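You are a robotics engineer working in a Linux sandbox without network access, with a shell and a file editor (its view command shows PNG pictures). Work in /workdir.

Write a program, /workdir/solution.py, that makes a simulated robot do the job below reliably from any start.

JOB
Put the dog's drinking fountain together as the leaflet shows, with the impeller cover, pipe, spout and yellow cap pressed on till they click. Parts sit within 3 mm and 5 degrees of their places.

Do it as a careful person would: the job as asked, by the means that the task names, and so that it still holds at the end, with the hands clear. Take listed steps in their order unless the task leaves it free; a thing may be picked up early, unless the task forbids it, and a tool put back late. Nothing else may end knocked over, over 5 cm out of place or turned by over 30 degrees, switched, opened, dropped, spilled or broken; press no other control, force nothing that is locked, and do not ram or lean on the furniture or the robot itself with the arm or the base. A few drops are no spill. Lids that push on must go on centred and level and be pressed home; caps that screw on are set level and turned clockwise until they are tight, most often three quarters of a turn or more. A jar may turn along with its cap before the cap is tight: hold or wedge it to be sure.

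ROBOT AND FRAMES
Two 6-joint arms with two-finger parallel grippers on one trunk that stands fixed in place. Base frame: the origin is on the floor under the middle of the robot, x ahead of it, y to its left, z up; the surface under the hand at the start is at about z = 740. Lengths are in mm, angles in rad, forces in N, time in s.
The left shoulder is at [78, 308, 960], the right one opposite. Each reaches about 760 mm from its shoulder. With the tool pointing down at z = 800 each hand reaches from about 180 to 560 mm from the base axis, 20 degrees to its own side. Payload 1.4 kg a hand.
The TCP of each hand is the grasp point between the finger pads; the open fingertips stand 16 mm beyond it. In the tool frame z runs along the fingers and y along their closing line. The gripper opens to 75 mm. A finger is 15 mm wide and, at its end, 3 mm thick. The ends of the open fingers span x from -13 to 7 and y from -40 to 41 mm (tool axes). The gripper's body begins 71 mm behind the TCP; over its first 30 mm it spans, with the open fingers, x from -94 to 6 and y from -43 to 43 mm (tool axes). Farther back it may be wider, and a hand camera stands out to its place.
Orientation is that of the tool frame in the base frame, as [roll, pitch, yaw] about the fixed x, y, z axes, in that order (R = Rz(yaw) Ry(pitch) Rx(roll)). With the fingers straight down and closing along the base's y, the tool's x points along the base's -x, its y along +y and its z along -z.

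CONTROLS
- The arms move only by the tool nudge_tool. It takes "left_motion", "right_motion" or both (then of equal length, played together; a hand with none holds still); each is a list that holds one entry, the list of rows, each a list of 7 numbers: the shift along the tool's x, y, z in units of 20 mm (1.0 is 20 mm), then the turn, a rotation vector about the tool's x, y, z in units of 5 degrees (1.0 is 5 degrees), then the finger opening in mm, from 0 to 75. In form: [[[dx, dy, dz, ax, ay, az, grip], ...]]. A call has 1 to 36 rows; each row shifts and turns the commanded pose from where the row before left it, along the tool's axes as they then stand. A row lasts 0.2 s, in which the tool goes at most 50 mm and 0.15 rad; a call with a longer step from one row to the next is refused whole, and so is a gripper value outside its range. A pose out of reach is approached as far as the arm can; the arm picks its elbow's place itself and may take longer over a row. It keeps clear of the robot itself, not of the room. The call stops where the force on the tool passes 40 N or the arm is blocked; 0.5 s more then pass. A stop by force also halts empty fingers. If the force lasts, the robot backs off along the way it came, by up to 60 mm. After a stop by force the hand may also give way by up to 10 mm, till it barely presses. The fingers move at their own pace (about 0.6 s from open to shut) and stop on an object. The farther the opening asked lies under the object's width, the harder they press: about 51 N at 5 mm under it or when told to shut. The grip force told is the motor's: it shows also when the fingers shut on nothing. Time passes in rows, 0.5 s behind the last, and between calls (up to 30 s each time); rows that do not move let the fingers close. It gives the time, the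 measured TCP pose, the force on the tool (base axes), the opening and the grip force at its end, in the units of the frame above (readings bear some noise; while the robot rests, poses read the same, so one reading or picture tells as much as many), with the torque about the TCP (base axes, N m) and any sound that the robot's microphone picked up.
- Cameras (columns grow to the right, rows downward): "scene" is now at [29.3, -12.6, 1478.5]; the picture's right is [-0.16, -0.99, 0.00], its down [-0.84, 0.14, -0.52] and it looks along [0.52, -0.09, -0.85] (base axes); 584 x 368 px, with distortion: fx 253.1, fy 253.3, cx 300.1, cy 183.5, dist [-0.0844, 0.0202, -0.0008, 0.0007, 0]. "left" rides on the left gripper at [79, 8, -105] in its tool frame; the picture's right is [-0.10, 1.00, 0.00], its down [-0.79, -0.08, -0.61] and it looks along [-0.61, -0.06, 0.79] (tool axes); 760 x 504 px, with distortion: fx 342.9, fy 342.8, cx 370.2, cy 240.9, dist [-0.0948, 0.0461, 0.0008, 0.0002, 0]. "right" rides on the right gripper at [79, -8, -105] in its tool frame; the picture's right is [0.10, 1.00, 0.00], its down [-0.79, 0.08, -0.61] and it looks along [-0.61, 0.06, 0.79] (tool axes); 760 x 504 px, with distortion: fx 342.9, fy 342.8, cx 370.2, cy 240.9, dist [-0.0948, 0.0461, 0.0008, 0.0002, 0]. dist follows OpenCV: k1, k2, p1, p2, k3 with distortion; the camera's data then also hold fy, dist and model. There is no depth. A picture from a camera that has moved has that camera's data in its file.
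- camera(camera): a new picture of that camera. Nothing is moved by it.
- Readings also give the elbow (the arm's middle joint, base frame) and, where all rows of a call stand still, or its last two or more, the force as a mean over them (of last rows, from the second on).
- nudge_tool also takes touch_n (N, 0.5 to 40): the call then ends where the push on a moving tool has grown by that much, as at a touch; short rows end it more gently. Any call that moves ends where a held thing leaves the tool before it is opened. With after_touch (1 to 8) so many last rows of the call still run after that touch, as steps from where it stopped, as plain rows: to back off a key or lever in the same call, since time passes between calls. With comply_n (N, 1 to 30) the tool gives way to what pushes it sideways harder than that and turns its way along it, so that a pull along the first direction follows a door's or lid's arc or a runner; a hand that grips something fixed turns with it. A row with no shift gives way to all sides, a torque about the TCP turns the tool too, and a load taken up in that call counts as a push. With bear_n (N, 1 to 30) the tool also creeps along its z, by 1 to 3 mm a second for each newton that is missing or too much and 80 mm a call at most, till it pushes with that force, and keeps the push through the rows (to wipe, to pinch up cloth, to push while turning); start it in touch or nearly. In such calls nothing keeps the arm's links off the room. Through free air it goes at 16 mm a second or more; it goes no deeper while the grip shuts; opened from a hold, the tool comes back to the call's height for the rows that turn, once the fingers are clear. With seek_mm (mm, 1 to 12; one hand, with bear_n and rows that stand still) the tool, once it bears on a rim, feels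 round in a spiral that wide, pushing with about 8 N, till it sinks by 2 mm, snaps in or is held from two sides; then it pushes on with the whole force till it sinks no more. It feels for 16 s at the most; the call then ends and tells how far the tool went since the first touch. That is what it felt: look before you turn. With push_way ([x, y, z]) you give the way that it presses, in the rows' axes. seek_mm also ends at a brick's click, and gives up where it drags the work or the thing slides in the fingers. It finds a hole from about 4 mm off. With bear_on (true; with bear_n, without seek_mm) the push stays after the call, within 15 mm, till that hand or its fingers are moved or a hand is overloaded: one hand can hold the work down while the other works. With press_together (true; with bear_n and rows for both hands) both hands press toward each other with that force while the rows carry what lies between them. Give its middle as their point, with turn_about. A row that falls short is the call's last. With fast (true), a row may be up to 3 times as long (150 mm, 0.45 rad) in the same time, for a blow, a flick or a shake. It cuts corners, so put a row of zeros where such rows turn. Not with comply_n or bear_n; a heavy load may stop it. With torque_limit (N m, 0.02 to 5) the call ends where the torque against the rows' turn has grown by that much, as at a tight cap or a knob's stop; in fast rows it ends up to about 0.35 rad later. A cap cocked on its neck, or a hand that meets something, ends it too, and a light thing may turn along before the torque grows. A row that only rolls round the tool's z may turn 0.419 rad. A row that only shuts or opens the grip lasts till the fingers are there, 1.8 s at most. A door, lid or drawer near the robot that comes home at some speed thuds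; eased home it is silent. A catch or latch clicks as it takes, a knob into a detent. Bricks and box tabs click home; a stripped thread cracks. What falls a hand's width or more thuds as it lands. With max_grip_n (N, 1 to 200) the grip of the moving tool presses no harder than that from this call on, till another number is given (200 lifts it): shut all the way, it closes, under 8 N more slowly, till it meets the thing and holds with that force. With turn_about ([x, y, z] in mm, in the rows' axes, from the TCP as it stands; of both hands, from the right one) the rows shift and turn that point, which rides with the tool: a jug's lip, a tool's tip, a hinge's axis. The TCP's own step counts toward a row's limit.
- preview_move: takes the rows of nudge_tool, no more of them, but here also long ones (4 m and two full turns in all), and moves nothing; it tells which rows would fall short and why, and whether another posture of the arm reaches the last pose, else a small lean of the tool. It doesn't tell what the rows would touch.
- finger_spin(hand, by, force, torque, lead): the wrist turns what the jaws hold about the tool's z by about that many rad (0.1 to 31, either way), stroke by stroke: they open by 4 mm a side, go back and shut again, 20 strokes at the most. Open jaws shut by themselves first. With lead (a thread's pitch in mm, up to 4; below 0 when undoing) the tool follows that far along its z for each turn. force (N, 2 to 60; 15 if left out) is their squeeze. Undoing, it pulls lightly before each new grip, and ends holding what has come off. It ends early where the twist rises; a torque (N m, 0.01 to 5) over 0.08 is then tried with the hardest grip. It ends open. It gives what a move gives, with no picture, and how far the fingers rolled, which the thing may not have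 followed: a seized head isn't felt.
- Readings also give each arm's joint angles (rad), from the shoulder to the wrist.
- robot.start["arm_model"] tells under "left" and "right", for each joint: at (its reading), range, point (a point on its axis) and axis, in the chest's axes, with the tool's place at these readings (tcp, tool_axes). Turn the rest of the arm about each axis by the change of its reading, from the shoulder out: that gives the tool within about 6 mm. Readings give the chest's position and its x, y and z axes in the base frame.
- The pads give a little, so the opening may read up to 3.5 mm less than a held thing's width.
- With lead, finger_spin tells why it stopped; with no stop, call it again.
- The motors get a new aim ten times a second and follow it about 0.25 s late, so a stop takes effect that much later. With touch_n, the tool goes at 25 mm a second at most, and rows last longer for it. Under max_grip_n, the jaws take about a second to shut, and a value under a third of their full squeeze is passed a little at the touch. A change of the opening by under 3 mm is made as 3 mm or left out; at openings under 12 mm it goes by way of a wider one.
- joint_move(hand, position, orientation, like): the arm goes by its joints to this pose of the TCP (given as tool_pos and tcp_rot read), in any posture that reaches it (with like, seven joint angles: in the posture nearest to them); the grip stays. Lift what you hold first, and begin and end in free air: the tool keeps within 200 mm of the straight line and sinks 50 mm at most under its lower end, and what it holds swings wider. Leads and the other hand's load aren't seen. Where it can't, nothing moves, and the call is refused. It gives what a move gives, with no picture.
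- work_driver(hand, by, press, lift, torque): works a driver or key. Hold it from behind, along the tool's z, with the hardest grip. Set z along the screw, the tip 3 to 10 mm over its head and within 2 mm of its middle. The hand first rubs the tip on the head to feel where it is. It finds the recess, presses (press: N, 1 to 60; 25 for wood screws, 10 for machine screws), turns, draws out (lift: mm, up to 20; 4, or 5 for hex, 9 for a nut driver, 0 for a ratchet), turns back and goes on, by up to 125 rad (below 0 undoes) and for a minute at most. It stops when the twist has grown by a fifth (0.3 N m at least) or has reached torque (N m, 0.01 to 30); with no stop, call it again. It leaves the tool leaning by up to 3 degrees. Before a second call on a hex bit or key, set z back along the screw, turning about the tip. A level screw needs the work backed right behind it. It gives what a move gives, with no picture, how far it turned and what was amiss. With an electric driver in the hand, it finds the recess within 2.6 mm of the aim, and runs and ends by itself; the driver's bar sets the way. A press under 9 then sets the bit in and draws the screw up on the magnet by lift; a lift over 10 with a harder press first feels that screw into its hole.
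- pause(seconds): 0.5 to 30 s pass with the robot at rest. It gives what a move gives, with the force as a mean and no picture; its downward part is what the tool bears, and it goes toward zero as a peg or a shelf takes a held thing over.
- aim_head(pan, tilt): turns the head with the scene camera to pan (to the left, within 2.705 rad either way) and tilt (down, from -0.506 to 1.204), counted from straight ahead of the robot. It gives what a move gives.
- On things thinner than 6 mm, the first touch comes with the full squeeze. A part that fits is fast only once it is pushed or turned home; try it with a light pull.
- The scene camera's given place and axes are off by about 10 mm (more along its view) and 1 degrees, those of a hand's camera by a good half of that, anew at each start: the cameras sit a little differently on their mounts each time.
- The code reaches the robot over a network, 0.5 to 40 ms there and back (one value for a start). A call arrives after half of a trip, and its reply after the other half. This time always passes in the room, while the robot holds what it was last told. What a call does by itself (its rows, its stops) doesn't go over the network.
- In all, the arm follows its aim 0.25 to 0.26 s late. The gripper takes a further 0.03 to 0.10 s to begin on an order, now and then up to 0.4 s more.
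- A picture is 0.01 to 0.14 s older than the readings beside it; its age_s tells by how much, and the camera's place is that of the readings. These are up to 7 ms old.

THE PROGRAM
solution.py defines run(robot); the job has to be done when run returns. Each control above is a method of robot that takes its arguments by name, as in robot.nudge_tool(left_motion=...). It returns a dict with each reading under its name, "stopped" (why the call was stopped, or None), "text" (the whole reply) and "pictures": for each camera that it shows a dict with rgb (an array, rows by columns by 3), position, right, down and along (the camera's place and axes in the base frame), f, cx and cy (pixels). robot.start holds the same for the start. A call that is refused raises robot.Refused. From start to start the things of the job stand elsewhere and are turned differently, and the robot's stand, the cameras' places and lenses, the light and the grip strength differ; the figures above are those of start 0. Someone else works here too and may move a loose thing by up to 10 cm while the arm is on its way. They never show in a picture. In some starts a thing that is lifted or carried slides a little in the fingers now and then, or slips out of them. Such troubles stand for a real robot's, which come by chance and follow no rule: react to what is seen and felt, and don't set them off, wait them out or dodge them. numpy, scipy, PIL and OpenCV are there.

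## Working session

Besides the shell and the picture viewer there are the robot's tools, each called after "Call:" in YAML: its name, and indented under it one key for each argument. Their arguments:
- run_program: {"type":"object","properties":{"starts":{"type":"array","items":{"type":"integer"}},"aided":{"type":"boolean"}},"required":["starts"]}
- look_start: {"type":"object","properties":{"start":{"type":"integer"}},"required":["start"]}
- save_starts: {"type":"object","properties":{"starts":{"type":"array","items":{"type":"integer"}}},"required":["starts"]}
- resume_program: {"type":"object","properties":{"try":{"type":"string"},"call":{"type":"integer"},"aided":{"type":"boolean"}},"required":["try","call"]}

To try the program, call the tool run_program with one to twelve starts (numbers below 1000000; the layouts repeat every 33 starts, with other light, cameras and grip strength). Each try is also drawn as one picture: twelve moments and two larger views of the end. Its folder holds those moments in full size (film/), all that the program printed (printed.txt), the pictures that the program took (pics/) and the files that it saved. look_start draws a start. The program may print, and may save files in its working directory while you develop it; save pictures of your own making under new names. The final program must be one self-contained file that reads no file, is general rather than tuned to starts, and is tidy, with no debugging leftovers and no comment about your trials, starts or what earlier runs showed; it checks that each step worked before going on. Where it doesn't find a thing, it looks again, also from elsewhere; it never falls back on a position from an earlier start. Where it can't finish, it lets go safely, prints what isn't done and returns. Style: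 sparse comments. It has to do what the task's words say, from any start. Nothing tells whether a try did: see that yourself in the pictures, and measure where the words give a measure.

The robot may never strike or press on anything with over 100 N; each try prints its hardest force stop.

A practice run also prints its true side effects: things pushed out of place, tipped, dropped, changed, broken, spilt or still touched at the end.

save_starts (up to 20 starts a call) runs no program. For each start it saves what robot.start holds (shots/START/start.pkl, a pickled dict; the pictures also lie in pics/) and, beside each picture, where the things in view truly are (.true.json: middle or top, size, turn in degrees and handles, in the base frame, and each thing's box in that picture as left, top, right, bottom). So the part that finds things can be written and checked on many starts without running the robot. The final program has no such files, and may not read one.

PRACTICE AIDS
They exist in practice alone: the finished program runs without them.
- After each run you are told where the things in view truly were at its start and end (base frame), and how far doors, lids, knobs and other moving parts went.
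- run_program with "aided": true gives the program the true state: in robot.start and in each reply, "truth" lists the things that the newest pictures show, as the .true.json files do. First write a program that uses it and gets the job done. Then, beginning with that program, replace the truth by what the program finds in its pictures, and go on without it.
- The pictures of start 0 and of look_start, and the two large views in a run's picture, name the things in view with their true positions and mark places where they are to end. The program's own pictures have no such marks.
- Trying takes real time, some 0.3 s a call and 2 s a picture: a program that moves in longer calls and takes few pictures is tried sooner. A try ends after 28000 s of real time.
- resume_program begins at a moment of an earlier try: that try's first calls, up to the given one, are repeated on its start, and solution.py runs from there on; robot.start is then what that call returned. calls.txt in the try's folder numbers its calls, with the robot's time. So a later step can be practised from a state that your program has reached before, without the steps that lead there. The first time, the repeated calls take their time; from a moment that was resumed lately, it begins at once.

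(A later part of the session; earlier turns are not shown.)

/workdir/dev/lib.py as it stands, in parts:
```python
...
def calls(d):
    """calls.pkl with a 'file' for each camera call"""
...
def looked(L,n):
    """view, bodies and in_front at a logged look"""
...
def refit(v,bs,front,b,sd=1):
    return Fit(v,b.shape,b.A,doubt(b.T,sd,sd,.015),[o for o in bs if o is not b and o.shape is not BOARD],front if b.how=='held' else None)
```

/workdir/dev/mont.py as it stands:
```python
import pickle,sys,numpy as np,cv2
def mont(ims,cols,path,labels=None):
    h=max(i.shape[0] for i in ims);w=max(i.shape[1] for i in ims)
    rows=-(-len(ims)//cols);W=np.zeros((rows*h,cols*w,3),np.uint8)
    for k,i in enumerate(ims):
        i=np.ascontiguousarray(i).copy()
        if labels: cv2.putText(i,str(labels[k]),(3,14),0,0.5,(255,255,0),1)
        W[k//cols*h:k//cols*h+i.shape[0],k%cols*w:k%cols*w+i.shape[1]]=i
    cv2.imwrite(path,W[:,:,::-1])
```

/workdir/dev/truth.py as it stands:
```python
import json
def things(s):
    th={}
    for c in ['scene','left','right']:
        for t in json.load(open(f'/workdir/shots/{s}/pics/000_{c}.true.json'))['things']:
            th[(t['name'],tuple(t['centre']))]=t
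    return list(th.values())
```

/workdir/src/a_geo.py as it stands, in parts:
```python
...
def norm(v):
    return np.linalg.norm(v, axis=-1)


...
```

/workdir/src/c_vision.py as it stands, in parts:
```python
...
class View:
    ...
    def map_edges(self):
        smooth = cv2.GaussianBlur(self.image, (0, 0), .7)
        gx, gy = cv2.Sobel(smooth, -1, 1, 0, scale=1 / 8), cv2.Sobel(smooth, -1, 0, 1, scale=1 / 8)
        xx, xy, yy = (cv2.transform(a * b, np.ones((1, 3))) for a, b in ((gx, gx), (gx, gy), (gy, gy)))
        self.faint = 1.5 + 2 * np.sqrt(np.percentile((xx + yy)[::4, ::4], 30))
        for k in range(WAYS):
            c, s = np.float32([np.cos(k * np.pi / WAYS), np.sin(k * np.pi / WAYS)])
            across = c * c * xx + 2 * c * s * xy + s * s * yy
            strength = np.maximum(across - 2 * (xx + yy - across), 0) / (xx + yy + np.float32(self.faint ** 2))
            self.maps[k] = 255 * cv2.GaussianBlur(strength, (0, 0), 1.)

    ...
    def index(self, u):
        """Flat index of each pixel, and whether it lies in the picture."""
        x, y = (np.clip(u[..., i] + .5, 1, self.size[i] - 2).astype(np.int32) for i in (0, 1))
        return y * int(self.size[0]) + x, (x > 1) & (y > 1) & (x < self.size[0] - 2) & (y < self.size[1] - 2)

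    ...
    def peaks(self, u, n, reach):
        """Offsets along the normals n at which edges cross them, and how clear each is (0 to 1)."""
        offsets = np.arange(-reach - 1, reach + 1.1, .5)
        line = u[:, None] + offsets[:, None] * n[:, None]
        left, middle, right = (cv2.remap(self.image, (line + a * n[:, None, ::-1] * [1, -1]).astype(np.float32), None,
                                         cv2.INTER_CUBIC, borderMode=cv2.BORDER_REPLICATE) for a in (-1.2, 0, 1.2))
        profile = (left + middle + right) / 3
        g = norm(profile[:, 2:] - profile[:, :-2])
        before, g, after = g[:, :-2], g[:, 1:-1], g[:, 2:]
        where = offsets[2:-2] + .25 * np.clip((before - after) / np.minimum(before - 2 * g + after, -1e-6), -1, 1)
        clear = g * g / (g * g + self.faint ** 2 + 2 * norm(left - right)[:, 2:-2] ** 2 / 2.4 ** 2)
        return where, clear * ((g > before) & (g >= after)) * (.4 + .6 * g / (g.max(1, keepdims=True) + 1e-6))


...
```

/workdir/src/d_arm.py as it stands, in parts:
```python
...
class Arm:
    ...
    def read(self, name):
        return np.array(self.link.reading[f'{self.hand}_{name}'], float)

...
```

```bash
cd /workdir; grep -v '^  File\|^    ' runs/013_start22/log.txt | cut -c1-200 | tail -8; cat > dev/t35.py <<'E'
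from lib import *
L=calls('013_start22');ns=[n for n in range(len(L)) if '_state' in L[n][2]][-1:]
L2=calls('013_start17');ims=[]
for L,n in [(L,ns[0])]+[(L2,n) for n in [n for n in range(len(L2)) if '_state' in L2[n][2]][15:26:10]]:
    v,bs,front=looked(L,n);im=v.rgb[::-1,::-1][170:420,250:550];ims.append(cv2.resize(np.uint8(255*(im/255.)**.5),None,fx=1.4,fy=1.4));print(n,v.faint,L[n][2]['_state']['white'],im.reshape(-1,3).mean(0))
mont(ims,3,'out/a.png',['a','b','c'])
E
cd /workdir; OMP_NUM_THREADS=1 python3 dev/t35.py
```

```text
  slid #26 t54 F[0.7 1.1 0.5] miss [-1.9 -2.1 -3.4]
  look #29 t56 w41.0 motor [290.6 139.2 778.7] t1.9 s0.49 true[ 1.4 -0.2 -0.7] t1 | boa63!28 mot49 cov59 pip76
  look #31 t59 w41.0 motor [383.1 -37.5 873.5] t0.3 s0.43 true[-0.1  0.5  0.5] t1 seat[  1.9  -1.  111.5] relerr[-0.9  0.   0.5] | bas65 boa50 mot43 imp55 cov48 pla59 fil45 fil38 spo75
  look #33 t61 w41.0 motor [380.2 -39.2 773.2] t0.1 s0.43 MISS1 true[0.8 0.2 0.8] t1 seat[-0.9 -2.8 11.2] relerr[-0.  -0.2  0.8] | bas48 fil59 -mot
Traceback (most recent call last):
<run_path>.Trouble: it slipped from the fingers

end cpu 34 #33 t61
33 3.1154475 [136.31 136.85 133.3 ] [28.5  39.95 49.45]
55 3.1212158 [183.06 170.36 161.78] [125.56 100.17  73.23]
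77 3.0500689 [183.06 170.36 161.78] [107.43  85.18  63.11]
```

View /workdir/out/a.png

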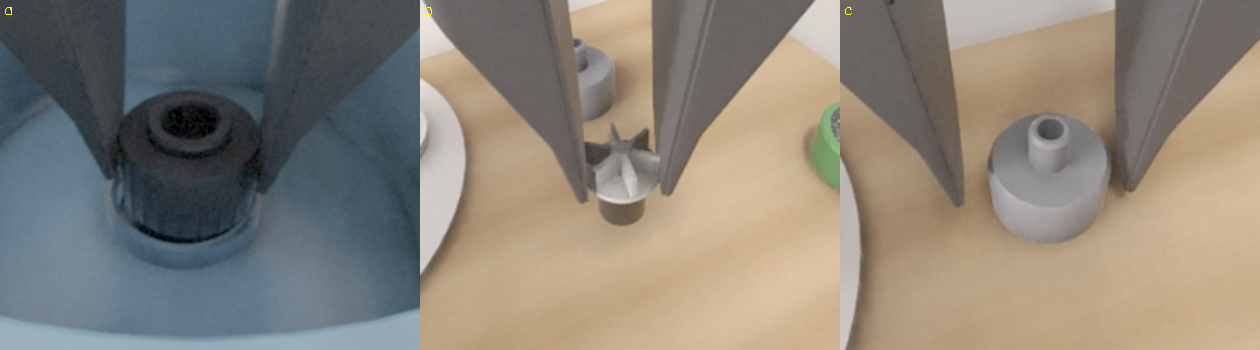

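```bash
cd /workdir; cp -r src /tmp/src_013; python3 - <<'E'
import re
p='src/c_vision.py';s=open(p).read()
s=s.replace("""        self.faint = 1.5 + 2 * np.sqrt(np.percentile((xx + yy)[::4, ::4], 30))
""","""        grain = np.sqrt(np.percentile((xx + yy)[::4, ::4], 30))
        self.faint = np.float32(1.5 * grain) + .013 * cv2.blur(self.image.max(2), (7, 7))
""").replace("(xx + yy + np.float32(self.faint ** 2))","(xx + yy + self.faint ** 2)")
s=s.replace("""        clear = g * g / (g * g + self.faint ** 2 + 2""","""        faint = self.faint.ravel()[self.index(u)[0], None]
        clear = g * g / (g * g + faint ** 2 + 2""")
open(p,'w').write(s)
E
cat > dev/t36.py <<'E'
from lib import *
if len(sys.argv)>1: exec(open('/tmp/src_013/c_vision.py').read())
for d in ('013_start22','013_start17'):
    L=calls(d);o=[]
    for n in [n for n in range(len(L)) if '_state' in L[n][2]]:
        v,bs,front=looked(L,n)
        for b in bs:
            if b.how!='loose' and norm(b.T[:2,3]-bs[0].T[:2,3])<20 and b.T[2,3]<800:
                f=refit(v,bs,front,b)
                if f.count>16 and f.share>.2:o.append('%d%s%.0f/%.0f'%(n,b.shape.name[-5:-2],100*f.support,100*f.colour))
    print(' '.join(o[:44]))
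E
OMP_NUM_THREADS=1 python3 dev/t36.py old; OMP_NUM_THREADS=1 python3 dev/t36.py; cat dev/t23.py | head -30; ls runs
```

```text
33mot50/45
35mot56/48 37mot58/55 39mot57/52 43mot55/53 45mot54/57 48mot38/39 57mot58/79 59mot43/58 59ell71/26 61mot43/68 61ell71/37 63mot39/67 63ell74/32 65mot43/57 65ell74/25 69mot55/43 69ell56/14 71mot61/56 71ell76/24 84mot59/99 84ell83/93 86mot53/76 88mot60/62 88cov64/66 90mot61/61 90cov66/67 92mot60/66 92cov65/67 102mot53/64 102cov62/68 104mot50/65 104cov70/72 107mot43/42 107cov77/39 109cov75/42 114cov83/29
33mot50/45
35mot56/48 37mot58/55 39mot57/52 43mot55/53 45mot54/57 48mot38/39 57mot58/79 59mot43/58 59ell71/26 61mot43/68 61ell71/37 63mot39/67 63ell74/32 65mot43/57 65ell74/25 69mot55/43 69ell56/14 71mot61/56 71ell76/24 84mot59/99 84ell83/93 86mot53/76 88mot60/62 88cov64/66 90mot61/61 90cov66/67 92mot60/66 92cov65/67 102mot53/64 102cov62/68 104mot50/65 104cov70/72 107mot43/42 107cov77/39 109cov75/42 114cov83/29
from lib import *
for d in sys.argv[1:]:
    t0=time.time();s,sc,shots=scene_of(d);sc.balance(shots);sc.find_basin(shots);sc.find_boards(shots)
    f0=sc.find;res={}
    def f(part,*a):
        r=f0(part,*a);res[part]=part.seen;return r
    sc.find=f;sc.survey(shots,sc.parts);tb=truebodies(s);out=[]
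    for p in sc.parts:
        c=[b for b in tb if b.shape is p.shape]
        if p.local is None: out.append('%s NONE %.2f'%(p.shape.name[-5:],res[p]));continue
        if not c: out.append('%s ?%.2f t%d'%(p.shape.name[-5:],res[p],tilt(p.T)/DEG));continue
        b=min(c,key=lambda b:norm(b.T[:3,3]+b.shape.middle-p.centre));e=norm(b.T[:3,3]+b.shape.middle-p.centre);et=tilt(p.T)/DEG-b.tilt
        out.append('%s %.2f'%(p.shape.name[-5:],res[p])+(' !e%d t%d/%d'%(e,tilt(p.T)/DEG,b.tilt) if e>5 or abs(et)>6 else ''))
    print(d[5:],'%.0fs'%(time.time()-t0),'|'.join(out),flush=True)
002_start1
004_start0
005_start0
006_start0
007_start17
008_start17
009_start17
010_start33
010_start37
010_start41
010_start42
011_start35
011_start37
011_start40
011_start41
011_start42
011_start44
011_start47
011_start48
011_start49
011_start52
011_start54
011_start65
012_start17
012_start22
013_start17
013_start22
014_start22
```

```bash
cd /workdir; sed -i "s|read())$|read(),sys.modules['lib'].__dict__)|" dev/t36.py; OMP_NUM_THREADS=1 python3 dev/t36.py old | cut -c1-330; (OMP_NUM_THREADS=1 python3 dev/t23.py runs/011_start{35,37,40,41,42,44} > out/s1.txt & OMP_NUM_THREADS=1 python3 dev/t23.py runs/011_start{47,48,49,52,54,65} > out/s2.txt; wait); cat out/s1.txt out/s2.txt
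```

```text
33mot42/45
35mot51/48 37mot53/55 39mot52/52 43mot51/53 45mot49/57 48mot37/49 57mot55/79 59mot37/58 59ell65/26 61mot39/63 61ell68/38 63mot36/65 63ell70/32 65mot38/57 65ell65/25 69mot50/43 69ell57/14 71mot57/56 71ell75/24 84mot58/99 84ell83/93 86mot51/76 88mot58/62 88cov62/66 90mot59/61 90cov63/67 92mot58/65 92cov63/67 102mot51/64 102cov60/6
011_start35 28s motor 0.52|eller 0.42|cover 0.53| ring 0.77|pipe 0.56|plate 0.64|ilter 0.70|ilter 0.63|dish 0.55|spout 0.66|w cap 0.70
011_start37 26s motor 0.55|eller 0.56|cover 0.59| ring 0.85|pipe 0.56|plate 0.59|ilter 0.68|ilter 0.68|dish 0.64|spout 0.72|w cap 0.76
011_start40 26s motor 0.57|eller 0.55|cover 0.51| ring 0.82|pipe 0.60|plate 0.66|ilter 0.66|ilter 0.55 !e5 t28/26|dish 0.60|spout 0.78|w cap 0.68
011_start41 42s motor 0.62|eller 0.42|cover 0.51| ring 0.75|pipe 0.57|plate 0.64|ilter 0.67|ilter 0.64|dish 0.58|spout 0.67|w cap 0.57 !e3 t5/180
011_start42 44s motor 0.61|eller 0.38 !e420 t85/78|cover 0.58| ring 0.86|pipe 0.59|plate 0.69|ilter 0.72|ilter 0.63|dish 0.47|spout 0.73|w cap 0.81
011_start44 27s motor 0.61|eller 0.55|cover 0.55| ring 0.81|pipe 0.56|plate 0.67|ilter 0.73|ilter 0.68|dish 0.65|spout 0.77|w cap 0.75
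011_start47 42s motor 0.59|eller 0.54|cover 0.62| ring 0.85|pipe 0.33 !e291 t85/0|plate 0.65|ilter 0.75|ilter 0.59|dish 0.66|spout 0.74|w cap 0.68
011_start48 25s motor 0.45|eller 0.56 !e5 t3/0|cover 0.55| ring 0.73|pipe 0.55|plate 0.63 !e6 t0/0|ilter 0.64 !e5 t1/0|ilter 0.60 !e6 t21/21|dish 0.49|spout 0.63|w cap 0.69
011_start49 41s motor 0.61|eller 0.39 !e297 t89/0|cover 0.60| ring 0.86|pipe 0.60|plate 0.68|ilter 0.70|ilter 0.64|dish 0.66|spout 0.70|w cap 0.73
011_start52 26s motor 0.62|eller 0.59|cover 0.63| ring 0.86|pipe 0.68|plate 0.68|ilter 0.69|ilter 0.64|dish 0.63|spout 0.74|w cap 0.51
011_start54 27s motor 0.51 !e5 t178/0|eller 0.55|cover 0.56| ring 0.76|pipe 0.63|plate 0.66 !e5 t0/0|ilter 0.70|ilter 0.58|dish 0.51|spout 0.66|w cap 0.64
011_start65 41s motor 0.59|eller 0.64|cover 0.63| ring 0.85|pipe 0.38 !e309 t87/0|plate 0.61|ilter 0.72|ilter 0.67|dish 0.55|spout 0.76|w cap 0.77
```

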